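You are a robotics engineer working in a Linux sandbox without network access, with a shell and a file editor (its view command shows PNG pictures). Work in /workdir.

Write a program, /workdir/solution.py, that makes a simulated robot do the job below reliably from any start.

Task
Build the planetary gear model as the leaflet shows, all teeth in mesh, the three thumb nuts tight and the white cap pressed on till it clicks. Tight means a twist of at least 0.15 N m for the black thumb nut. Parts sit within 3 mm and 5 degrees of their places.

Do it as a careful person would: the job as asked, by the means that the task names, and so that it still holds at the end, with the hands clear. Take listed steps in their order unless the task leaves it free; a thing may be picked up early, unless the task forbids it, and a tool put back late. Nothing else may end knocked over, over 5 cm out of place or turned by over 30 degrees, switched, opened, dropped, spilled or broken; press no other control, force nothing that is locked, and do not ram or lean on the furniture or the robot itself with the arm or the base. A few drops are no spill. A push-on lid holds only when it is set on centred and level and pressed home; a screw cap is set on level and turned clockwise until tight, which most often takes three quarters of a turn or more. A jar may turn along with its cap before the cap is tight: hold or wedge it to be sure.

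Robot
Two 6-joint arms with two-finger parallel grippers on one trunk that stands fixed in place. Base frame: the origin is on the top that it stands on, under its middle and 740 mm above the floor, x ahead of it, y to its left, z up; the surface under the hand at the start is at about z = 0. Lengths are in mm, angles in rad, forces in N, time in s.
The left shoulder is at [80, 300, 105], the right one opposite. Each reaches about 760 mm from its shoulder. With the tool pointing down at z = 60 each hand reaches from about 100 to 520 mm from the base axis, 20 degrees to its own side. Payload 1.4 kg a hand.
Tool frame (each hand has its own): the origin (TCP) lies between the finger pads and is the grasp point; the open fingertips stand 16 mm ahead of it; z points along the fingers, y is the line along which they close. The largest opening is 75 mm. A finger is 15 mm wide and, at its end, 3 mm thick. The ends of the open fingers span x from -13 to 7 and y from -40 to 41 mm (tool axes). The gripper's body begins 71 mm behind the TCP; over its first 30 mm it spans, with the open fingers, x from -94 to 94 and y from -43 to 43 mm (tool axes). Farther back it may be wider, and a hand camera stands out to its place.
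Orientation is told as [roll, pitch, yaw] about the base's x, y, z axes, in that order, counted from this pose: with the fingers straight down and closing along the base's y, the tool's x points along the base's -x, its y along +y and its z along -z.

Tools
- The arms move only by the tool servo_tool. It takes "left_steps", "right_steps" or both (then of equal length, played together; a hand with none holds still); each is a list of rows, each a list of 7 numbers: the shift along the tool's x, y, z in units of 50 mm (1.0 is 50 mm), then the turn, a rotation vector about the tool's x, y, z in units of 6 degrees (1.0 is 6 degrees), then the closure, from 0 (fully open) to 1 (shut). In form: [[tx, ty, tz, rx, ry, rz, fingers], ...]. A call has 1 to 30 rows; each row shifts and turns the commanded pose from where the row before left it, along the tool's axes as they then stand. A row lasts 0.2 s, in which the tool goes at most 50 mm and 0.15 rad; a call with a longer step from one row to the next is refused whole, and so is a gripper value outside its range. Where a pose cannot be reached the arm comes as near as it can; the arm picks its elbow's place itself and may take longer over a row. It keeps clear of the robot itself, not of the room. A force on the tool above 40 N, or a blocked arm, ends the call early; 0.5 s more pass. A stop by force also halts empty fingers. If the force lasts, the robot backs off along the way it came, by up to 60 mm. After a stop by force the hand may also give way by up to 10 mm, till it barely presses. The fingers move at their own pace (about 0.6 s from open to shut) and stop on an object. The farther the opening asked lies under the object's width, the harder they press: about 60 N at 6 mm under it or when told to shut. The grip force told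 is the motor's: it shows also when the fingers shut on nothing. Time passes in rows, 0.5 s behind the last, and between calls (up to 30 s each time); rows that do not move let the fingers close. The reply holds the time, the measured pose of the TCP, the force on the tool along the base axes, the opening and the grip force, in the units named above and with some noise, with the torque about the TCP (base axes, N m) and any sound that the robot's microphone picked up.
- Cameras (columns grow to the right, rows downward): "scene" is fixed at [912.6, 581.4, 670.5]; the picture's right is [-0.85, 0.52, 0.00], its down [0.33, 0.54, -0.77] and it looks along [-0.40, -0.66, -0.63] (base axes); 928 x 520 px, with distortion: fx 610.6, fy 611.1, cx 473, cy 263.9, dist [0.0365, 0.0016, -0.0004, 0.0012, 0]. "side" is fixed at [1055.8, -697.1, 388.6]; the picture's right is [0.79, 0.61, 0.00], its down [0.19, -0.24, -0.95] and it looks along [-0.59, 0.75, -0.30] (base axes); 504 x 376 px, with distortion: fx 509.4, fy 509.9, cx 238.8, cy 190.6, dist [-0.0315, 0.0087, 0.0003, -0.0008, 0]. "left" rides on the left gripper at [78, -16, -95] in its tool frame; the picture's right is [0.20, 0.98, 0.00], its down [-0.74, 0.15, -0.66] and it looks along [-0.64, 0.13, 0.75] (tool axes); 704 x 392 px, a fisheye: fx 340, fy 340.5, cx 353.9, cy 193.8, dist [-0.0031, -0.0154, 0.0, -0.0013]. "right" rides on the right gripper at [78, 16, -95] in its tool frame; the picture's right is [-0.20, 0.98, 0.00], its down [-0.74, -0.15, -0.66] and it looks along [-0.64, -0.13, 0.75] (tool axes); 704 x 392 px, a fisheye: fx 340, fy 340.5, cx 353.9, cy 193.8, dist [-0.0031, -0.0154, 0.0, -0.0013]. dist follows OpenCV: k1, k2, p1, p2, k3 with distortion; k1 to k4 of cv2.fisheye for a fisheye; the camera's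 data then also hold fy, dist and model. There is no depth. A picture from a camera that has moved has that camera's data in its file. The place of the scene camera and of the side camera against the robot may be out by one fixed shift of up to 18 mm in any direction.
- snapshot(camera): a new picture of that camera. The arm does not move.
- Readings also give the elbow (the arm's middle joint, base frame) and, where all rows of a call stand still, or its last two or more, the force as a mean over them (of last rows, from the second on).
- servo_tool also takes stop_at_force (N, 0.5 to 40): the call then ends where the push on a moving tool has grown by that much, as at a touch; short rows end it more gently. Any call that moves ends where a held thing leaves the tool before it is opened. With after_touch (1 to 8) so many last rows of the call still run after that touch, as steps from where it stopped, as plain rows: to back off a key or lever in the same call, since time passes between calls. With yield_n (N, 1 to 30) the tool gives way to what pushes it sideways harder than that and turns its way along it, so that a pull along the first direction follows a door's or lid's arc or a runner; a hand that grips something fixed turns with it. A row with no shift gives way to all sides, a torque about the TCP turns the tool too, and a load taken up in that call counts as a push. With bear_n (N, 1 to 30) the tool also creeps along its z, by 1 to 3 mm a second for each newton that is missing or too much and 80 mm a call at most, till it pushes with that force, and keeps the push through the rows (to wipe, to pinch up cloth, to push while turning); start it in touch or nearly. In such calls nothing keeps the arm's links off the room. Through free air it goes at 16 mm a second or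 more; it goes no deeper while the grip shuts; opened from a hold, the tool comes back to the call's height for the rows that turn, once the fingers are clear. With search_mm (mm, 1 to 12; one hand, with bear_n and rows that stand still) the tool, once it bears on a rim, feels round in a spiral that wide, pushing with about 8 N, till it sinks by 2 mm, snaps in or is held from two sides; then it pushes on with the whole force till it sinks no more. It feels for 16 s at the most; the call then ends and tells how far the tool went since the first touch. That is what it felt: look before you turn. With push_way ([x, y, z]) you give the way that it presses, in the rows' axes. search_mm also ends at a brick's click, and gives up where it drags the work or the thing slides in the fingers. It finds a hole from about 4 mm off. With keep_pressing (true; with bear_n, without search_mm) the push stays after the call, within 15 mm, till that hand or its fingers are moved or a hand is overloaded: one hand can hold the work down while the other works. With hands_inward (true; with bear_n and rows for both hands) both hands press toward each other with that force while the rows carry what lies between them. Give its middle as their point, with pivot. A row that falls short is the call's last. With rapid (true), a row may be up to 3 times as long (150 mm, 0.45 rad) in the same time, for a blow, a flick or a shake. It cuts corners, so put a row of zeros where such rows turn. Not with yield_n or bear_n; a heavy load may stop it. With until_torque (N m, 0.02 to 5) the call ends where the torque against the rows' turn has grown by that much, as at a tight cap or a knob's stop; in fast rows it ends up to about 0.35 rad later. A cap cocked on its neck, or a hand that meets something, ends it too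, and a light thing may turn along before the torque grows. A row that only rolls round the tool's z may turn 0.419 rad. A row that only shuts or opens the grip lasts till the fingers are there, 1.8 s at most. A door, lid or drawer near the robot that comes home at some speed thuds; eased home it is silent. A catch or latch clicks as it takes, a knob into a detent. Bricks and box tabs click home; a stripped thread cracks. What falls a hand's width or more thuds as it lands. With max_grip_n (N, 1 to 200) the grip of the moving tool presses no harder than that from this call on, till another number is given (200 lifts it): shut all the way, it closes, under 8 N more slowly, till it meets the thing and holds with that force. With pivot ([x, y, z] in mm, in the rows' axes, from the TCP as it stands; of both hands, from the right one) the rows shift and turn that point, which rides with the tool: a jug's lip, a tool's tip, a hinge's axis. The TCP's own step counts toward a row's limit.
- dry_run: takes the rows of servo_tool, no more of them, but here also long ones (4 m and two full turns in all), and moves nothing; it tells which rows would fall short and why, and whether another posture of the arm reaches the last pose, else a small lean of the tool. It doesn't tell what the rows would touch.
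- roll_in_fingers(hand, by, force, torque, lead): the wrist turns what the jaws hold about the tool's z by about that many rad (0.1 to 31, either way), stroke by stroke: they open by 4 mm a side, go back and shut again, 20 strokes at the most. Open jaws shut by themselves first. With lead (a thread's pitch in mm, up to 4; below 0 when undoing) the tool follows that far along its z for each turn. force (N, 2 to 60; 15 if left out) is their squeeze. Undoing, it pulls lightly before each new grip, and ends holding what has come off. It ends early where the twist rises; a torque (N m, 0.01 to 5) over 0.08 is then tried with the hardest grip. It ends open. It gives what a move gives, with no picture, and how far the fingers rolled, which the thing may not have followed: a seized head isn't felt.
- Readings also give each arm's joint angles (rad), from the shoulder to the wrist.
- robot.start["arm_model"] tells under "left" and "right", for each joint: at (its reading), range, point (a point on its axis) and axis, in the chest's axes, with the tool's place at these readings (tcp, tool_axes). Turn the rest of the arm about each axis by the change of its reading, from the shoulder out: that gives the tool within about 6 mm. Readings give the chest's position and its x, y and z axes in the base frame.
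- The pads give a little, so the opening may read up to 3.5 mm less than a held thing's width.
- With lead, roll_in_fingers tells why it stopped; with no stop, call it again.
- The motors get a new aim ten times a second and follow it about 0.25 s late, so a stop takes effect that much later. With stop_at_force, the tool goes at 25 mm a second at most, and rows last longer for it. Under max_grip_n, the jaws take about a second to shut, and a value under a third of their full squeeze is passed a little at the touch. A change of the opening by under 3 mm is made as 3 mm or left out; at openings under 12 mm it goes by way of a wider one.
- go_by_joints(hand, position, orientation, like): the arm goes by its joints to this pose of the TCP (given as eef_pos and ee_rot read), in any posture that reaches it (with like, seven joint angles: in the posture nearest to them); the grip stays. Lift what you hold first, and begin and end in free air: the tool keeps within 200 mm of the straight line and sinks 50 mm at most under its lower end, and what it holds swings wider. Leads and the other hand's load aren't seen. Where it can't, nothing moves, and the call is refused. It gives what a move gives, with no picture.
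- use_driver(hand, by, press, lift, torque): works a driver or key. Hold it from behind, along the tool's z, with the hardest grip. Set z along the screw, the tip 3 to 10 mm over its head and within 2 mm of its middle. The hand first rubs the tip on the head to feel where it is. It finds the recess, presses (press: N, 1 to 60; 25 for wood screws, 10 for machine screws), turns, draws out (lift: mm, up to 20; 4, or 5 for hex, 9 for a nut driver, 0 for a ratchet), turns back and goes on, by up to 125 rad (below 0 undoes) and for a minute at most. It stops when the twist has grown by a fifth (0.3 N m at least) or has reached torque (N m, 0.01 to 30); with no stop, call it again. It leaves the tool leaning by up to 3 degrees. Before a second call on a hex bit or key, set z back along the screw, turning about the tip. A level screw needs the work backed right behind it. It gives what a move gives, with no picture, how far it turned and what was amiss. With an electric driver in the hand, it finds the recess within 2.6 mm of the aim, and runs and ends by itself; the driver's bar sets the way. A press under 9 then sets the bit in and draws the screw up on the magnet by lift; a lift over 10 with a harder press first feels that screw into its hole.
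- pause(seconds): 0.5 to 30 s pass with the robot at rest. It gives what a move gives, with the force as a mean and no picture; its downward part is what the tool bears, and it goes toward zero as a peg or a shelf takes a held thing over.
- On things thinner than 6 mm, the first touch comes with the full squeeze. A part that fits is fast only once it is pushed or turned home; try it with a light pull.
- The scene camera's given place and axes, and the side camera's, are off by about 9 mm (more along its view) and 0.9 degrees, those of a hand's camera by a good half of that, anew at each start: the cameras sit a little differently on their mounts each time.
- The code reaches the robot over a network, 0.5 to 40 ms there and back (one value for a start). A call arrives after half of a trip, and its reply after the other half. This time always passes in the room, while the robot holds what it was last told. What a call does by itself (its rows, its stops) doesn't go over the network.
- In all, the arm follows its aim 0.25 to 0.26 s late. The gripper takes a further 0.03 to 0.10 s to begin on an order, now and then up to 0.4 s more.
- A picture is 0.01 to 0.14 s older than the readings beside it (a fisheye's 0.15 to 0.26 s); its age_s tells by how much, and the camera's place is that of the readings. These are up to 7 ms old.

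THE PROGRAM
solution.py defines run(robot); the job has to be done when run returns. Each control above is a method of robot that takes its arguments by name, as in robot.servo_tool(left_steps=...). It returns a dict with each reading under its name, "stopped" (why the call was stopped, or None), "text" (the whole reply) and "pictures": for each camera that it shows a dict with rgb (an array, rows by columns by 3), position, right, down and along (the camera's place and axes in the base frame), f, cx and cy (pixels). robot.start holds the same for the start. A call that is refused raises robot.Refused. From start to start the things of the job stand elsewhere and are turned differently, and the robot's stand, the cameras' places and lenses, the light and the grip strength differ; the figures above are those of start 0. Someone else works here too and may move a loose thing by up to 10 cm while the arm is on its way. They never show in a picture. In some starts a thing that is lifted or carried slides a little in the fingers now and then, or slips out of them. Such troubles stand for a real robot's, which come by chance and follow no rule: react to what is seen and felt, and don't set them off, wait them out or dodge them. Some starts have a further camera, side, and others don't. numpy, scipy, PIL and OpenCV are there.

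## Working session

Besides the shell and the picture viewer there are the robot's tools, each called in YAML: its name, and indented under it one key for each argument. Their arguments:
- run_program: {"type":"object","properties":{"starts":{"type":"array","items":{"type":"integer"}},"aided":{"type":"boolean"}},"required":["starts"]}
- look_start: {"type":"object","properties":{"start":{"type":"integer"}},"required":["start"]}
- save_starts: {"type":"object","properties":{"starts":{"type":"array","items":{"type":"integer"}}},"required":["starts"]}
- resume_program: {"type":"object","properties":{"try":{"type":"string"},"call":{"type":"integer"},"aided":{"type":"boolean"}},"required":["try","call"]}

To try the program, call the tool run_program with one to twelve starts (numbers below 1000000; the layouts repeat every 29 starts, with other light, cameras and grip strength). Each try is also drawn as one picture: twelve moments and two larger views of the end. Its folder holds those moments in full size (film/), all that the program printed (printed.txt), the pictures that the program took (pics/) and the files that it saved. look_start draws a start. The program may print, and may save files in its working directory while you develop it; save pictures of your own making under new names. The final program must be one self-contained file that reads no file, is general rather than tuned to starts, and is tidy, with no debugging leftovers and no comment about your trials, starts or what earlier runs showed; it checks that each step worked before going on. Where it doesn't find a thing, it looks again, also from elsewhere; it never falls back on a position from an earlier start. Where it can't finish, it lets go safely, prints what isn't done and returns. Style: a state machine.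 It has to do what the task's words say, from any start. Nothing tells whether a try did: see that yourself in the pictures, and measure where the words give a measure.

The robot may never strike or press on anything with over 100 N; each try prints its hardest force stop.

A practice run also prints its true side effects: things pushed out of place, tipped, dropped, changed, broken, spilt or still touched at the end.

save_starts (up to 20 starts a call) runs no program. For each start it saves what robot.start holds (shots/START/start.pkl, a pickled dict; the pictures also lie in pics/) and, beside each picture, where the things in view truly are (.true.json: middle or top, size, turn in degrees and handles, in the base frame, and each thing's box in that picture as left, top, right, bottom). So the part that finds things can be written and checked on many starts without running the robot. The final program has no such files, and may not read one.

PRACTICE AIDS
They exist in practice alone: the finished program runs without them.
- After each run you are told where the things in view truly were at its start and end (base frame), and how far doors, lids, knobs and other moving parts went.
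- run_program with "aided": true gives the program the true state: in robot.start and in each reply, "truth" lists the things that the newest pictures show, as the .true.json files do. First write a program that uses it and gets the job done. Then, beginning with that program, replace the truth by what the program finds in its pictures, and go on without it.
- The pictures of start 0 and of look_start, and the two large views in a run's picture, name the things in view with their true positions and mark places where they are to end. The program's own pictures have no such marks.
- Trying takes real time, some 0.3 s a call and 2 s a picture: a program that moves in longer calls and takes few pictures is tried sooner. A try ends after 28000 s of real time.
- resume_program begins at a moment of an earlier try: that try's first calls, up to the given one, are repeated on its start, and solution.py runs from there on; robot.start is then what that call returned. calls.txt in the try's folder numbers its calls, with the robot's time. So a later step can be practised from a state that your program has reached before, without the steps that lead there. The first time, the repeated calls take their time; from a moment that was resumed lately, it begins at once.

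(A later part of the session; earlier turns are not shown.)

```bash
cd /workdir; cat src/a_geometry.py src/b_shapes.py
```

```text
import cv2
import numpy as np
from numpy.linalg import inv, norm
from scipy.spatial.transform import Rotation

DEG = np.pi / 180
UP = np.array([0.0, 0.0, 1.0])


class Trouble(Exception):
    """A step did not come off; the text says what was seen or felt."""


# ---------------------------------------------------------------- rigid motions

def turned(vector):
    """The rotation matrix of a rotation vector."""
    return cv2.Rodrigues(np.array(vector, float))[0]


def turn_of(matrix):
    """The rotation vector of a rotation matrix."""
    return Rotation.from_matrix(matrix).as_rotvec()


def frame(place=(0, 0, 0), axes=None):
    pose = np.eye(4)
    pose[:3, 3] = place
    if axes is not None:
        pose[:3, :3] = axes
    return pose


def upright(place, yaw=0.0):
    return frame(place, turned(yaw * UP))


def carry(pose, points):
    return np.asarray(points, float) @ pose[:3, :3].T + pose[:3, 3]


def nudged(pose, step):
    """The pose after a shift and a turn (six numbers) in its own axes."""
    return pose @ frame(step[:3], turned(step[3:]))


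def step_between(first, second):
    relative = inv(first) @ second
    return np.r_[relative[:3, 3], turn_of(relative[:3, :3])]


def raised(pose, height):
    return frame(height * UP) @ pose


def swung(pose, point, vector):
    """The pose turned about a fixed point."""
    return frame(point, turned(vector)) @ frame(-np.asarray(point)) @ pose


def yaw_of(pose):
    return np.arctan2(pose[1, 0] - pose[0, 1], pose[0, 0] + pose[1, 1])


def lean_of(pose):
    return np.arccos(np.clip(pose[2, 2], -1, 1))


def wrap(angle, period=2 * np.pi):
    return (angle + period / 2) % period - period / 2


def polar(radius, angle, z=0.0):
    return np.array([radius * np.cos(angle), radius * np.sin(angle), z])


def hand_axes(heading, lean):
    """Fingers pointing down, leaning towards the heading and closing across it."""
    return turned(heading * UP) @ turned([0, -lean, 0]) @ np.diag([-1.0, 1.0, -1.0])


def spread(across, up, tip, yaw):
    """The covariance of an upright thing's pose."""
    return np.diag(np.square([across, across, up, tip, tip, yaw]))


# ---------------------------------------------------------------- what things look like

def ring_edge(radius, z, at=(0, 0), arc=(0, 2 * np.pi)):
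    """Points on a level circle, each with its tangent."""
    count = int(np.clip(radius * (arc[1] - arc[0]) / 1.6, 12, 150))
    a = arc[0] + (np.arange(count) + 0.5) * (arc[1] - arc[0]) / count
    return np.c_[at[0] + radius * np.cos(a), at[1] + radius * np.sin(a), np.full(count, z),
                 -np.sin(a), np.cos(a), np.zeros(count)]


def line_edge(start, end, pitch=1.6):
    """Points on a straight edge, each with its tangent."""
    start, way = np.array(start, float), np.subtract(end, start)
    count = max(2, round(norm(way) / pitch))
    share = (np.arange(count)[:, None] + 0.5) / count
    return np.c_[start + way * share, np.tile(way / norm(way), (count, 1))]


def repeated(edges, fold):
    """The edges, set all round the axis so many times."""
    edges = np.vstack(edges)
    turns = [turned(2 * np.pi * k / fold * UP).T for k in range(fold)]
    return [np.c_[edges[:, :3] @ axes, edges[:, 3:] @ axes] for axes in turns]


class Shape:
    """A thing's edges and bulk in its own frame, whose z is its axis.

    edges: what can be seen without knowing how the thing is turned; marks: what shows its turn,
    fold times round; walls: upright cylinders (x, y, radius, z0, z1), seen by their outlines;
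    tubes: solids (x, y, outer radius, inner radius, z0, z1) that hide what lies behind them.
    """

    def __init__(self, edges=(), walls=(), tubes=(), marks=(), fold=1):
        self.edges, self.walls, self.marks, self.fold = list(edges), walls, list(marks), fold
        self.tubes = np.array(tubes, float).reshape(-1, 6)

    def outline(self, eye, marks=True):
        edges = self.edges + (self.marks if marks else [])
        for x, y, radius, low, high in self.walls:
            towards = np.arctan2(eye[1] - y, eye[0] - x)
            aside = np.arccos(min(1, radius / np.hypot(eye[0] - x, eye[1] - y)))
            for angle in (towards - aside, towards + aside):
                foot = polar(radius, angle) + (x, y, 0)
                edges = edges + [line_edge(foot + low * UP, foot + high * UP)]
        return np.vstack(edges)

    def hides(self, points, eye):
        """Which of the points lie behind this thing for the eye."""
        x, y, outer, inner, low, high = self.tubes.T
        way = eye - points
        dx, dy = points[:, :1] - x, points[:, 1:2] - y
        a = way[:, :1] ** 2 + way[:, 1:2] ** 2 + 1e-9
        b, c = dx * way[:, :1] + dy * way[:, 1:2], dx * dx + dy * dy

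        def within(radius):
            root = np.sqrt(np.maximum(b * b - a * (c - radius ** 2), 0))
            return (-b - root) / a, (-b + root) / a

        levels = np.sort([(z - points[:, 2:]) / (way[:, 2:] + 1e-9) for z in (low + 0.1, high - 0.1)], 0)
        enter, leave = within(outer - 0.1)
        enter = np.maximum(np.maximum(enter, levels[0]), 0)
        leave = np.minimum(np.minimum(leave, levels[1]), 1)
        bore_in, bore_out = within(inner + 0.1)
        return ((enter < leave) & ~((inner > 0) & (bore_in <= enter) & (leave <= bore_out))).any(1)


STUDS = [polar(45, k * 120 * DEG + np.pi)[:2] for k in range(3)]
PLATE_TOP = 9.4           # above the kit board
SEAT, CENTRE_TOP, SHOULDER, STUD_TOP = 1.7, 16.5, 20.7, 39.6      # above the plate


def plate_shape():
    edges = repeated([line_edge((85, -74, 0), (85, 74, 0), 3)], 4)
    edges += [ring_edge(8, 0.7, at) for at in STUDS + [(0, 0)]]
    walls = [(0, 0, 5.85, 3, CENTRE_TOP - 2)]
    tubes = [(0, 0, 6, 0, 0, CENTRE_TOP)]
    for x, y in STUDS:
        walls += [(x, y, 5.85, 3, SHOULDER - 2), (x, y, 2.5, SHOULDER + 2, STUD_TOP - 3)]
        tubes += [(x, y, 5.85, 0, 0, SHOULDER), (x, y, 2.5, 0, 0, STUD_TOP)]
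    return Shape(edges, walls, tubes)


def gear_marks():
    return repeated([line_edge((20, 0, 17), (25, 0, 17)), line_edge((25.5, 0, 3), (25.5, 0, 14), 2.5)], 15)


PLATE = plate_shape()
BEARING = Shape([ring_edge(14, 8), ring_edge(11.6, 8), ring_edge(8.4, 8), ring_edge(6, 8), ring_edge(14, 0)],
                [(0, 0, 14, 1, 7)], [(0, 0, 14, 6, 0, 8)])
PLANET = Shape([ring_edge(19, 17), ring_edge(6.2, 17)], (), [(0, 0, 25.5, 6.2, 0, 17)], gear_marks(), 15)
SUN = Shape([ring_edge(19, 17), ring_edge(8.5, 17)], [(0, 0, 8.5, 19, 36), (0, 0, 4.2, 53, 58)],
            [(0, 0, 25.5, 0, 0, 17), (0, 0, 8.5, 0, 17, 50), (0, 0, 4.2, 0, 50, 60)], gear_marks(), 15)
RING = Shape([ring_edge(78, 19), ring_edge(71.3, 19), ring_edge(78, 0)], (), [(0, 0, 78, 65, 0, 19)],
             repeated([line_edge((66, 0, 19), (70.5, 0, 19))], 45), 45)
NUT = Shape([ring_edge(11.3, 14), ring_edge(2.8, 14), ring_edge(11.7, 0.4)], [(0, 0, 12, 2, 12)],
            [(0, 0, 11.7, 0, 0, 13)])
CAP = Shape([ring_edge(7.2, 14), ring_edge(10, 11.5), ring_edge(10, 0)], [(0, 0, 10, 1, 10.5)],
            [(0, 0, 10, 0, 0, 11.5), (0, 0, 7.2, 0, 0, 14)])
WHEEL = Shape([ring_edge(26.8, 11), ring_edge(20.6, 11), ring_edge(12, 14), ring_edge(27, 0)],
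              [(0, 0, 27, 1, 10)], [(0, 0, 26.8, 20.6, 0, 11), (0, 0, 12, 0, 0, 14)],
              repeated([line_edge((7.2, -3.4, 14), (7.2, 3.4, 14))], 6), 6)
CARRIER = Shape([ring_edge(9, 6)], (),
                [(0, 0, 14, 9, 0, 6)] + [(*(k * at), 7, 0, 0, 6) for at in STUDS for k in (0.4, 0.6, 0.8, 1)],
                repeated([ring_edge(3, 6, (-45, 0)), ring_edge(9, 6, (-45, 0), (60 * DEG, 300 * DEG)),
                          line_edge((-16, 6.5, 6), (-37, 6.5, 6)), line_edge((-16, -6.5, 6), (-37, -6.5, 6)),
                          ring_edge(15, 6, arc=(-28 * DEG, 28 * DEG))], 3), 3)

# The leaflet's frame lies on the table under the middle of its lower edge; it leans back along -x.
LEAFLET_HALF, LEAFLET_FOOT, LEAFLET_TOP = 210, np.array([0.0, 0.0, 5.0]), np.array([-148.5, 0.0, 267.0])
LEAFLET_CORNERS = np.array([end + (0, side * LEAFLET_HALF, 0) for end, side in
                            ((LEAFLET_FOOT, -1), (LEAFLET_FOOT, 1), (LEAFLET_TOP, 1), (LEAFLET_TOP, -1))])
LEAFLET = Shape([line_edge(LEAFLET_CORNERS[k - 1], LEAFLET_CORNERS[k], 5) for k in range(4)])

# A finger's outline as its own hand's camera sees it; y counts from the pad outwards.
FINGER = np.array([(-64.08, 2.33, -50), (-6.31, -1.13, 14.22), (5.5, -0.5, 16), (6.08, 1.91, 15.8),
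                   (6.28, 6.66, -11.5), (6.44, 22.65, -50)])


def finger_points(points, side, opening):
    return (points + (0, opening / 2, 0)) * (1, side, 1)


def open_fingers_shape():
    edges = []
    for side in (1, -1):
        corners = finger_points(FINGER, side, 75)
        for k, (start, end) in enumerate([(0.4, 0.95), (0.15, 0.85), (0.25, 0.75), (0.05, 0.9), (0.1, 0.7)]):
            way = corners[k + 1] - corners[k]
            edges.append(line_edge(corners[k] + start * way, corners[k] + end * way, 0.4 if k == 2 else 2))
    return Shape(edges)


OPEN_FINGERS = open_fingers_shape()




class Blob:
    """How a thing stands out in a picture: its colour, and points on it and beside it.

    colour is a hue in degrees, "white" or "black"; the thing looks the same fold times round.
    """

    def __init__(self, colour, inside, outside, contrast, fold=0):
        self.colour, self.contrast = colour, contrast
        self.inside, self.outside = (np.vstack(edges)[:, :3] for edges in (inside, outside))
        self.inside, self.outside = (points[::1 + len(points) // 36] for points in (self.inside, self.outside))
        self.yaws = np.arange(0, 360 / fold, 10) * DEG if fold else [0.0]


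def square_edge(half):
    return repeated([line_edge((half, -half, 0), (half, half, 0), 20)], 4)


def leaflet_edge(grown):
    corners = LEAFLET_CORNERS.mean(0) + grown * (LEAFLET_CORNERS - LEAFLET_CORNERS.mean(0))
    return [line_edge(corners[k - 1], corners[k], 45) for k in range(4)]


PLATE_BLOB = Blob("white", square_edge(74), square_edge(106), 0.25, 4)
LEAFLET_BLOB = Blob("white", leaflet_edge(0.95), leaflet_edge(1.1), 0.05)
LEAFLET_BLOB.yaws = np.arange(-24, 25, 6) * DEG
```

```bash
cd /workdir; cat src/c_vision.py
```

```text
# ---------------------------------------------------------------- pictures

class Fit:
    """A thing as found in a picture: pose, its covariance, and the share of its edges that were seen."""

    def __init__(self, pose, cover, support, count):
        self.pose, self.cover, self.support, self.count = pose, cover, support, count


class View:
    """A picture together with its lens and the camera's pose."""

    def __init__(self, picture, pose=None):
        self.rgb = np.asarray(picture["rgb"], np.float32)
        self.focal = np.array([picture["f"], picture.get("fy", picture["f"])])
        self.centre = np.array([picture["cx"], picture["cy"]])
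        self.dist = list(picture.get("dist", [0] * 5))
        self.fisheye = picture.get("model") == "fisheye"
        axes = np.array([picture["right"], picture["down"], picture["along"]], float).T
        self.pose = frame(picture["position"], Rotation.from_matrix(axes).as_matrix()) if pose is None else pose
        self.clear = np.zeros(self.rgb.shape[:2], np.uint8)
        self.clear[3:-3, 3:-3] = 1
        if self.fisheye:
            rows, columns = np.indices(self.clear.shape)
            self.clear[np.hypot(columns - self.centre[0], rows - self.centre[1]) > 342] = 0
        self._fields = {}
        self.scores = []

    def pixels(self, points):
        """Where points, given in the camera's frame, show."""
        k = self.dist
        if self.fisheye:
            aside = np.hypot(points[..., 0], points[..., 1]) + 1e-9
            angle = np.arctan2(aside, points[..., 2])
            bent = angle * np.polyval([k[3], k[2], k[1], k[0], 1], angle ** 2)
            return points[..., :2] * (bent / aside)[..., None] * self.focal + self.centre
        x, y = points[..., 0] / points[..., 2], points[..., 1] / points[..., 2]
        r2 = x * x + y * y
        gain = np.polyval([k[4], k[1], k[0], 1], r2)
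        bent = [x * gain + 2 * k[2] * x * y + k[3] * (r2 + 2 * x * x),
                y * gain + 2 * k[3] * x * y + k[2] * (r2 + 2 * y * y)]
        return np.stack(bent, -1) * self.focal + self.centre

    def project(self, points):
        return self.pixels(carry(inv(self.pose), points))

    def sample(self, image, pixels, how=cv2.INTER_LINEAR):
        """The image's values at an array of pixels."""
        flat = np.asarray(pixels, np.float32).reshape(-1, 2)
        block = np.resize(flat, (len(flat) // 256 + 1, 256, 2))
        values = cv2.remap(image, block, None, how, borderMode=cv2.BORDER_REPLICATE)
        values = values.reshape(-1, *image.shape[2:])[:len(flat)]
        return values.reshape(pixels.shape[:-1] + image.shape[2:])

    def in_sight(self, points, others=()):
        """Which points are in the picture and not behind the fingers or the given (shape, pose) pairs."""
        seen = self.sample(self.clear, self.project(points), cv2.INTER_NEAREST) > 0
        for shape, pose in others:
            back = inv(pose)
            seen &= ~shape.hides(carry(back, points), carry(back, self.pose[:3, 3]))
        return seen

    def blank_fingers(self, tool, opening):
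        base = np.array([(-70, 0, -62), (-70, 24, -62), (7, 0, -62), (7, 28, -62)])
        mask = np.zeros_like(self.clear)
        for side in (1, -1):
            for part in (FINGER[:5], np.vstack([FINGER[[0, 1, 4, 5]], base])):
                corners = finger_points(part, side, opening)
                rims = np.linspace(corners[:, None], corners[None], 5).reshape(-1, 3)
                hull = cv2.convexHull(self.project(carry(tool, rims)).round().astype(np.int32))
                cv2.fillConvexPoly(mask, hull, 1)
        self.clear[cv2.dilate(mask, np.ones((5, 5), np.uint8)) > 0] = 0

    def tint(self, colour):
        """For each pixel, how much it is of the colour."""
        smooth = cv2.GaussianBlur(self.rgb, (0, 0), 0.6)
        if colour == "white":
            return np.log(smooth.min(2) + 8)
        if colour == "black":
            return -np.log(smooth.max(2) + 8)
        hue, saturation, value = cv2.split(cv2.cvtColor(smooth, cv2.COLOR_RGB2HSV))
        return saturation * value / (value + 30) * np.exp(-(wrap(hue - colour, 360) / 18) ** 2)

    def scan(self, blob, middle, reach, pitch, apart):
        """Level poses within reach (along x and y) of the middle where the blob shows, the clearest first."""
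        tint = self.tint(blob.colour)
        shifts = np.mgrid[-reach[0]:reach[0] + 1:pitch, -reach[1]:reach[1] + 1:pitch, 0:1].reshape(3, -1).T
        places = (middle + shifts)[self.in_sight(middle + shifts + blob.inside.mean(0))]
        if not len(places):
            return []
        scores = []
        for yaw in blob.yaws:
            inside, outside = (self.sample(tint, self.project(places[:, None] + points @ turned(yaw * UP).T))
                               for points in (blob.inside, blob.outside))
            scores.append((np.quantile(inside, 0.3, 1) + inside.mean(1)
                           - np.quantile(outside, 0.7, 1) - outside.mean(1)) / 2)
        yaws, scores, found = np.argmax(scores, 0), np.max(scores, 0), []
        while scores.max() > blob.contrast and len(found) < 8:
            best = scores.argmax()
            found.append(upright(places[best], blob.yaws[yaws[best]]))
            self.scores.append(scores[best])
            scores[norm(places - places[best], axis=1) < apart] = -1
        return found

    def edge_field(self, blur):
        """The strength and direction of the picture's edges, as doubled angles."""
        if 0 not in self._fields:
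            smooth = cv2.GaussianBlur(self.rgb, (0, 0), 0.8)
            gx, gy = cv2.Sobel(smooth, -1, 1, 0) / 8, cv2.Sobel(smooth, -1, 0, 1) / 8
            field = np.dstack([(gx * gx - gy * gy).sum(2), 2 * (gx * gy).sum(2)])
            size = norm(field, axis=2, keepdims=True) + 1e-6
            self._fields[0] = field / size * np.minimum(np.sqrt(size) / 12, 1) * self.clear[..., None]
        if blur not in self._fields:
            self._fields[blur] = cv2.GaussianBlur(self._fields[0], (0, 0), blur)
        return self._fields[blur]

    def edges_of(self, shape, pose, others=(), marks=True):
        """The shape's edge points that this picture should show."""
        edges = shape.outline(carry(inv(pose), self.pose[:3, 3]), marks)
        return edges[self.in_sight(carry(pose, edges[:, :3]), [(shape, pose), *others])]

    def drawn(self, edges, pose):
        """Pixels and normals of edge points."""
        pixels = self.project(carry(pose, edges[:, :3]))
        along = self.project(carry(pose, edges[:, :3] + 0.1 * edges[:, 3:])) - pixels
        return pixels, along[:, ::-1] * (1, -1) / (norm(along, axis=1, keepdims=True) + 1e-9)

    def slopes(self, edges, pose):
        """How the pixels move with each of the six numbers of a small step of the pose."""
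        pixels = self.project(carry(pose, edges[:, :3]))
        sizes = [0.01] * 3 + [1e-4] * 3
        return np.array([(self.project(carry(nudged(pose, step), edges[:, :3])) - pixels) / size
                         for size, step in zip(sizes, np.diag(sizes))])

    def match(self, pixels, normals, blur):
        """How well the picture's edges lie along the given ones."""
        doubled = np.c_[normals[:, 0] ** 2 - normals[:, 1] ** 2, 2 * normals[:, 0] * normals[:, 1]]
        return (self.sample(self.edge_field(blur), pixels) * doubled.astype(np.float32)).sum((-1, -2))

    def nearest_edges(self, pixels, normals, reach):
        """Distance along each normal to the likeliest edge, and that edge's strength."""
        steps = np.arange(-reach - 1, reach + 1.01, 0.5)
        across = pixels[:, None] + steps[:, None] * normals[:, None]
        along = (normals[:, ::-1] * (-1, 1))[:, None]
        profile = sum(self.sample(self.rgb, across + k * along) for k in (-0.8, 0, 0.8)) / 3
        rise = norm(profile[:, 2:] - profile[:, :-2], axis=2)
        before, here, after = rise[:, :-2], rise[:, 1:-1], rise[:, 2:]
        score = np.sqrt(here) * (here > before) * (here >= after) * np.exp(-0.5 * (steps[2:-2] / reach) ** 2)
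        best = np.arange(len(pixels)), score.argmax(1)
        bend = np.minimum(before[best] - 2 * here[best] + after[best], -1e-6)
        offset = np.clip(0.25 * (before[best] - after[best]) / bend, -0.5, 0.5)
        return steps[2:-2][best[1]] + offset, here[best] * (score[best] > 0)

    def search(self, edges, pose, cover, seed):
        """The pose within the covariance whose edges match the picture best, by narrowing random draws."""
        rng = np.random.default_rng(seed)
        edges = rng.permutation(edges)[:250]
        start, prior, least = pose, inv(cover), cover * 1e-4
        for _ in range(9):
            pixels, normals = self.drawn(edges, pose)
            steps = rng.multivariate_normal(np.zeros(6), cover * 1.7, 1500)
            moves = np.tensordot(steps, self.slopes(edges, pose), 1)
            blur = float(np.clip(round(np.abs(moves).mean() / 2.5), 1, 5))
            total = steps + step_between(start, pose)
            score = self.match(pixels + moves, normals, blur) / len(edges)
            best = steps[np.argsort(0.002 * ((total @ prior) * total).sum(1) - score)[:40]]
            pose, cover = nudged(pose, best.mean(0)), np.cov(best.T) * 0.8 + least
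        return pose

    def refine(self, shape, pose, start, cover, others, marks):
        """Pulls the edges on to the picture's, held back by what was known (start and its covariance)."""
        prior = inv(cover)
        for reach in (3, 2, 2):
            edges = self.edges_of(shape, pose, others, marks)
            if len(edges) < 12:
                return Fit(start, cover, 0, 0)
            pixels, normals = self.drawn(edges, pose)
            gaps, strength = self.nearest_edges(pixels, normals, reach)
            rows = (self.slopes(edges, pose) * normals).sum(2).T
            step, gone = np.zeros(6), step_between(start, pose)
            for _ in range(5):
                weights = np.clip(strength / 12 - 0.25, 0, 1) / (1 + ((gaps - rows @ step) / 0.5) ** 2) / 0.7 ** 2
                known = rows.T @ (rows * weights[:, None]) + prior
                step = np.linalg.solve(known, rows.T @ (weights * gaps) - prior @ gone)
            pose = nudged(pose, step)
        support = np.mean((strength > 5) & (np.abs(gaps - rows @ step) < 0.9))
        return Fit(pose, inv(known), support, len(edges))

    def best_turn(self, shape, pose, others):
        """The pose turned about its axis till the shape's marks match."""
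        def score(turn):
            edges = self.edges_of(shape, turn, others)
            return self.match(*self.drawn(edges, turn), 1.0) / len(edges) if len(edges) else -1

        period = 2 * np.pi / shape.fold
        angles = np.linspace(-period / 2, period / 2, max(16, round(period / (1.5 * DEG))), endpoint=False)
        return max((pose @ upright((0, 0, 0), angle) for angle in angles), key=score)

    def track(self, shape, pose, cover, others=(), turn_known=True, tries=2):
        """Finds a thing near the pose where it is expected."""
        edges = self.edges_of(shape, pose, others, turn_known)
        if len(edges) < 12:
            return Fit(pose, cover, 0, 0)
        guesses = [pose] + [self.search(edges, pose, cover, seed) for seed in range(tries)]
        fit = max((self.refine(shape, guess, pose, cover, others, turn_known) for guess in guesses),
                  key=lambda found: found.support * np.sqrt(found.count))
        if turn_known or not shape.marks:
            return fit
        turn = inv(fit.pose) @ self.best_turn(shape, fit.pose, others)
        back = np.kron(np.eye(2), turn[:3, :3])
        cover = back.T @ cover @ back + spread(0, 0, 0, 2 * DEG)
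        return self.refine(shape, fit.pose @ turn, pose @ turn, cover, others, True)
```

```bash
cd /workdir; cat src/d_arm.py
```

```text
# ---------------------------------------------------------------- one arm

JOINTS = [0, 1, 3, 4, 5, 6]                                      # the third of the seven readings is fixed
STIFFNESS = np.array([70.0, 70.0, 60.0, 20.0, 12.0, 12.0])       # N m / rad
DRAG = np.array([6.0, 22.0, 18.0, 21.0, 16.0, 12.0]) / 1000      # a moving joint trails its command by this
SAG = np.array([0.0, 5.0, 5.0, 0.0, 0.0, 0.0]) / 1000            # the joint's weight pulls it this far
BREAKAWAY = np.array([13.0, 52.0, 38.0, 30.0, 28.0, 21.0]) / 1000  # the least one-row pulse that moves a joint
PULSE_GAIN = np.array([0.5, 0.9, 0.9, 0.55, 0.6, 0.55])          # motion for each rad of pulse beyond that
SCATTER = np.array([1.2, 4.0, 8.0, 2.2, 2.0, 1.5]) / 1000         # how much the motion of one pulse varies
PLAY = np.array([3.0, 1.5, 1.5, 3.0, 3.0, 3.0]) / 1000           # what no calibration tells of a joint
STRETCHED = 0.62                                                  # below this the elbow is too straight to work with
FOLDED = np.array([0.0, -0.35, 1.45, 1.25, 1.57, 0.0])            # the hand drawn in, above the leaflet
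PARKED, ACROSS = -0.9, 1.5                                        # the folded arm swung outwards or inwards
FINGERTIP = np.array([5.5, 0.0, 18.3])                            # the leaning fingers' lowest point
OPEN = 75.0
ROW_UNITS = np.repeat([50, 6 * DEG], 3)
GRAIN = np.repeat([0.1, 0.001], 3)                                # rows count in whole steps of this size


class Arm:
    """One arm, with what its camera has shown of where the hand truly is.

    errors holds the shift of the arm's base (3), the joints' offsets (6) and the step from the
    camera's nominal mount to its true one (6).
    """

    def __init__(self, robot, side):
        self.robot, self.side = robot, side
        model, chest = robot.start["arm_model"][side], np.array(robot.start["chest position"])
        self.zero = np.array(model["at"])[JOINTS]
        self.limits = np.array(model["range"])[JOINTS]
        self.pivots = np.array(model["point"])[JOINTS] + chest
        self.spindles = np.array(model["axis"])[JOINTS]
        self.spindles /= norm(self.spindles, axis=1, keepdims=True)
        self.tip = frame(model["tcp"] + chest, Rotation.from_matrix(np.transpose(model["tool_axes"])).as_matrix())
        s = self.outwards = 1 if side == "left" else -1
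        axes = [[0.2017 * s, -0.7392, -0.6426], [0.9794, 0.1527 * s, 0.1319 * s], [0, -0.656, 0.7548]]
        self.mount = frame((78, -16 * s, -95), Rotation.from_matrix(axes).as_matrix())
        self.errors = np.zeros(15)
        self.cover = np.diag(np.square([22, 22, 5] + [2.5 * DEG] * 6 + [6] * 3 + [0.6 * DEG] * 3))
        self.breakaway = np.array([BREAKAWAY, BREAKAWAY])
        self.read(robot.start)
        self.aim, self.command = self.joints, self.chain(self.joints)[0]
        self.closure = 1 - min(self.opening / OPEN, 1)

    # -- kinematics

    def chain(self, joints):
        """The tool's pose by the nominal model, and its Jacobian."""
        pose, pivots, spindles = np.eye(4), [], []
        for pivot, spindle, angle in zip(self.pivots, self.spindles, joints - self.zero):
            pivots.append(carry(pose, pivot))
            spindles.append(pose[:3, :3] @ spindle)
            axes = turned(spindle * angle)
            pose = pose @ frame(pivot - axes @ pivot, axes)
        pose = pose @ self.tip
        return pose, np.hstack([np.cross(spindles, pose[:3, 3] - pivots), spindles]).T

    def tool_at(self, joints, errors=None):
        errors = self.errors if errors is None else errors
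        return frame(errors[:3]) @ self.chain(joints + errors[3:9])[0]

    def camera_at(self, joints, errors=None):
        errors = self.errors if errors is None else errors
        return self.tool_at(joints, errors) @ nudged(self.mount, errors[9:])

    @property
    def tool(self):
        return self.tool_at(self.joints)

    def miss(self, goal, joints):
        """Shift and turn from the tool to the goal, and the Jacobian there."""
        pose, jacobian = self.chain(joints + self.errors[3:9])
        return np.r_[goal[:3, 3] - pose[:3, 3] - self.errors[:3], turn_of(goal[:3, :3] @ pose[:3, :3].T)], jacobian

    def joints_for(self, goal, near=None):
        joints = np.array(self.aim if near is None else near)
        scale = np.array([1, 1, 1, 200, 200, 200])
        for _ in range(50):
            miss, jacobian = self.miss(goal, joints)
            miss, jacobian = miss * scale, jacobian * scale[:, None]
            if norm(miss) < 1e-3:
                return self.limits.mean(1) + wrap(joints - self.limits.mean(1))
            step = np.linalg.solve(jacobian.T @ jacobian + 0.01 * np.eye(6), jacobian.T @ miss)
            joints += step * min(1, 0.3 / np.abs(step).max())
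        raise Trouble(f"the {self.side} arm cannot reach {goal[:3, 3].round()}")

    def room(self, goal):
        """How far from its limit the tightest joint would be at this pose."""
        try:
            joints = self.joints_for(goal, self.zero)
        except Trouble:
            return -1.0
        return min((joints - self.limits[:, 0]).min(), (self.limits[:, 1] - joints).min(), joints[2] - STRETCHED)

    def eased(self, goal):
        """The pose, leaning outwards as much more as the arm needs to reach it."""
        across = self.bearing_to(goal[:3, 3]) + np.pi / 2
        for lean in np.arange(0, 40, 2) * DEG:
            pose = swung(goal, goal[:3, 3], polar(-lean, across))
            if self.room(pose) > 0.03:
                return pose
        raise Trouble(f"the {self.side} arm cannot reach {goal[:3, 3].round()}")

    def bearing_to(self, place):
        way = place[:2] - self.pivots[0, :2] - self.errors[:2]
        return np.arctan2(way[1], way[0])

    # -- readings and commands

    def read(self, reply):
        rough = np.array(reply[f"{self.side}_joint angles"])[JOINTS]
        pose, jacobian = self.chain(rough)
        rows = jacobian[:3]
        gap = reply[f"{self.side}_eef_pos"] - pose[:3, 3]
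        self.joints = rough + rows.T @ np.linalg.solve(rows @ rows.T + 200 ** 2 * np.eye(3), gap)
        self.opening = reply[f"{self.side}_gripper_width"]
        self.force = np.array(reply[f"{self.side}_force"])
        self.moment = np.array(reply[f"{self.side}_moment"])

    def play(self, path, opening=None, **options):
        """Commands the joint vectors of the path, a row each, with more rows where a step is too long."""
        if opening is not None:
            self.closure = float(np.clip(1 - opening / OPEN, 0, 1))
        longest = np.array([45, 0.135]) * (3 if options.get("rapid") else 1)
        aims = [self.aim]
        for joints in np.clip(path, self.limits[:, 0] + 0.003, self.limits[:, 1] - 0.003):
            step = step_between(self.chain(aims[-1])[0], self.chain(joints)[0])
            pieces = int(max(norm(step[:3]) / longest[0], norm(step[3:]) / longest[1])) + 1
            aims += list(np.linspace(aims[-1], joints, pieces + 1)[1:])
        for start in range(1, len(aims), 30):
            rows = []
            for self.aim in aims[start:start + 30]:
                step = np.round(step_between(self.command, self.chain(self.aim)[0]) / GRAIN) * GRAIN
                self.command = nudged(self.command, step)
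                rows.append([*(step / ROW_UNITS).tolist(), self.closure])
            reply = self.robot.servo_tool(**{f"{self.side}_steps": rows}, **options)
            self.read(reply)
            if reply["stopped"]:
                self.aim, self.command = self.joints, self.chain(self.joints)[0]
                raise Trouble(f"the {self.side} arm was stopped: {reply['stopped']}")

    def wait(self, seconds=0.5):
        self.read(self.robot.pause(seconds=seconds))

    def path_to(self, goal, stride, start=None):
        """Joint vectors along the straight line from the tool to the goal."""
        joints = self.joints if start is None else start
        pose = self.tool_at(joints)
        step = step_between(pose, goal)
        count = int(max(norm(step[:3]) / stride, norm(step[3:]) / (stride / 280))) + 1
        path = []
        for share in np.arange(1, count + 1) / count:
            joints = self.joints_for(nudged(pose, step * share), joints)
            path.append(joints)
        return path

    def lead(self, path):
        """The commands that make the joints keep to the path in spite of their friction."""
        ways = np.diff([self.joints] + list(path), axis=0)
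        sense = np.clip((0.5 * ways + 0.1 * ways.sum(0)) / 0.002, -1, 1)
        return list(path + sense * DRAG - SAG)

    def move(self, *goals, stride=30, opening=None):
        """Goes through the goals in straight lines and lets the joints rest at the last."""
        path = []
        for goal in goals:
            path += self.path_to(goal, stride, path[-1] if path else None)
        commands = self.lead(path)
        self.play(commands + [commands[-1], path[-1] - SAG], opening)

    def travel(self, goal, height, opening=None):
        """Goes up to the height, across, and down to the goal."""
        corners = [raised(pose, height - pose[2, 3]) for pose in (self.tool, goal) if pose[2, 3] < height - 5]
        self.move(*[self.eased(pose) for pose in corners + [goal]], opening=opening)

    def fold(self, swing):
        """Draws the arm in and swings it about its base."""
        self.play([np.r_[self.aim[0], FOLDED[1:]]] + [np.r_[swing, FOLDED[1:]]] * 2)

    def bend_for(self, joints, point, force):
        """How far the command must lie beyond the joints for the tool to press down at the point."""
        pose, jacobian = self.chain(joints + self.errors[3:9])
        lever = point - pose[:3, 3] - self.errors[:3]
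        return jacobian.T @ np.r_[-UP, np.cross(lever, -UP)] * force / 1000 / STIFFNESS

    def press(self, goal, point, force):
        """Presses straight down at the point, with the given force once the tool is at the goal."""
        joints = self.joints_for(goal, self.joints)
        command = joints - SAG + self.bend_for(joints, point, force)
        try:
            self.play(list(np.linspace(self.aim, command, 9)[1:]) + [command] * 4)
        except Trouble:
            pass                    # a hard press ends as a blocked arm
        self.relax()

    def relax(self):
        """Takes back the command to where the joints are."""
        for _ in range(2):
            self.play(list(np.linspace(self.aim, self.joints - SAG, 3)[1:]))

    def miss_below(self, goal, point):
        """The miss and the Jacobian of a point of the tool, as they would be after a drop by the shoulder alone."""
        miss, jacobian = self.miss(goal, self.joints)
        shift, drop = np.eye(6), np.eye(6)
        shift[:3, 3:] = np.cross(goal[:3, :3] @ point, np.eye(3))
        shoulder = shift @ jacobian[:, 1]
        drop[:, 2] = -shoulder / shoulder[2]
        drop[2, 2] = 1
        return drop @ shift @ miss, drop @ shift @ jacobian

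    def settle(self, goal, across, heights, tilt=1.2 * DEG, yaw=1.2 * DEG, point=(0, 0, 0), tries=12):
        """Taps the joints, which stick, with short pulses till the point hovers between the heights over the goal."""
        scale = 1 / np.array([across, across, np.ptp(heights) / 2, tilt, tilt, yaw])
        for _ in range(tries):
            miss, jacobian = self.miss_below(goal, point)
            miss[2] += np.mean(heights)
            miss, jacobian = miss * scale, jacobian * scale[:, None]
            if max(norm(miss[:2]), abs(miss[2]), np.abs(miss[3:]).max()) < 1:
                return True
            self.tap(self.likeliest_step(miss, jacobian))
        return False

    def tap(self, step):
        """Moves the joints by about the step, and learns how hard each has to be tapped."""
        side, before = (step > 0).astype(int), self.joints
        wanted = np.minimum(0.85 * np.abs(step), 0.03)
        size = self.breakaway[side, range(6)] + wanted / PULSE_GAIN
        self.play([before - SAG + np.sign(step) * size, before - SAG + 0.5 * step], rapid=True)
        short = wanted - np.sign(step) * (self.joints - before)
        learnt = np.clip(0.5 * short / PULSE_GAIN, -0.005, 0.004) + 0.05 * BREAKAWAY * (short > 0.6 * wanted)
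        self.breakaway[side, range(6)] += learnt * (step != 0)
        self.breakaway = np.clip(self.breakaway, 0.5 * BREAKAWAY, 1.6 * BREAKAWAY + 0.004)

    @staticmethod
    def likeliest_step(miss, jacobian):
        """The step, of as few joints as may be, that most likely leaves each part of the miss under one."""
        def solved(moving):
            step = np.zeros(6)
            step[moving] = np.linalg.lstsq(jacobian[:, moving], miss, rcond=None)[0]
            return step

        def risk(step):
            doubt = np.hypot(norm(jacobian * (SCATTER * (step != 0) + 0.15 * np.abs(step)), axis=1), 0.15)
            left = np.maximum(np.abs(miss - jacobian @ step) - 0.7, 0)
            return np.sum(0.5 * (left / doubt) ** 2 + np.log1p(doubt ** 2) / 2 + left)

        return min((solved((choice >> np.arange(6)) % 2 == 1) for choice in range(1, 64)), key=risk)

    def lower(self, depth, force):
        """Lowers the tool by the shoulder alone, which keeps it on its line, and leans on what it meets."""
        rest, lever = self.joints - SAG, -self.chain(self.joints)[1][2, 1]
        leads = np.linspace(DRAG[1], 1.5 * DRAG[1] + depth / lever + force * lever / 1000 / STIFFNESS[1], 6)
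        self.play([rest + lead * np.eye(6)[1] for lead in (*leads, leads[-1])])

    def grip(self, opening, force=200):
        self.play([self.aim] * (6 if force < 200 else 2), opening, max_grip_n=force)

    # -- the hand's camera

    def look(self, blank=True):
        self.wait()
        picture = self.robot.snapshot(camera=self.side)["pictures"][self.side]
        view = View(picture, self.camera_at(self.joints))
        if blank:
            view.blank_fingers(self.tool, self.opening)
        return view

    def learn(self, effect, expected, fit, prior):
        """Corrects the errors by a fit that was made with the given prior covariance."""
        gain = self.cover @ effect.T @ inv(prior)
        self.errors = self.errors + gain @ step_between(expected, fit.pose)
        self.cover = self.cover - gain @ (prior - fit.cover) @ gain.T

    def effect(self, pose, camera_at):
        """How a fixed thing seems to move with each of the errors."""
        camera = camera_at(self.errors)
        return np.array([step_between(pose, camera @ inv(camera_at(self.errors + step)) @ pose)
                         for step in np.eye(15) * 1e-4]).T / 1e-4

    def find_plate(self, view, plate, others=()):
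        """Finds the plate, whose pose is the world's anchor, and learns the arm's errors from it."""
        effect = self.effect(plate, lambda errors: self.camera_at(self.joints, errors))
        play = effect[:, 3:9] * PLAY
        prior = effect @ self.cover @ effect.T + play @ play.T + spread(0.5, 0.5, 0.1 * DEG, 0.1 * DEG)
        fit = view.track(PLATE, plate, prior, others, tries=4 if prior[0, 0] > 25 else 1)
        if fit.support < 0.55 or fit.count < 50:
            return None
        self.learn(effect, plate, fit, prior)
        camera = self.camera_at(self.joints)
        fit.pose, view.pose = camera @ inv(view.pose) @ fit.pose, camera
        return fit

    def find_fingers(self):
        """Learns how the camera sits on the hand from the outline of the open fingers."""
        view, tool = self.look(blank=False), self.tool
        effect = self.effect(tool, lambda errors: tool @ nudged(self.mount, errors[9:]))
        prior = effect @ self.cover @ effect.T + spread(0.1, 0.1, 0.3 * DEG, 0.3 * DEG)
        fit = view.track(OPEN_FINGERS, tool, prior, tries=4)
        if fit.support < 0.8:
            return False
        self.learn(effect, tool, fit, prior)
        return True
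```

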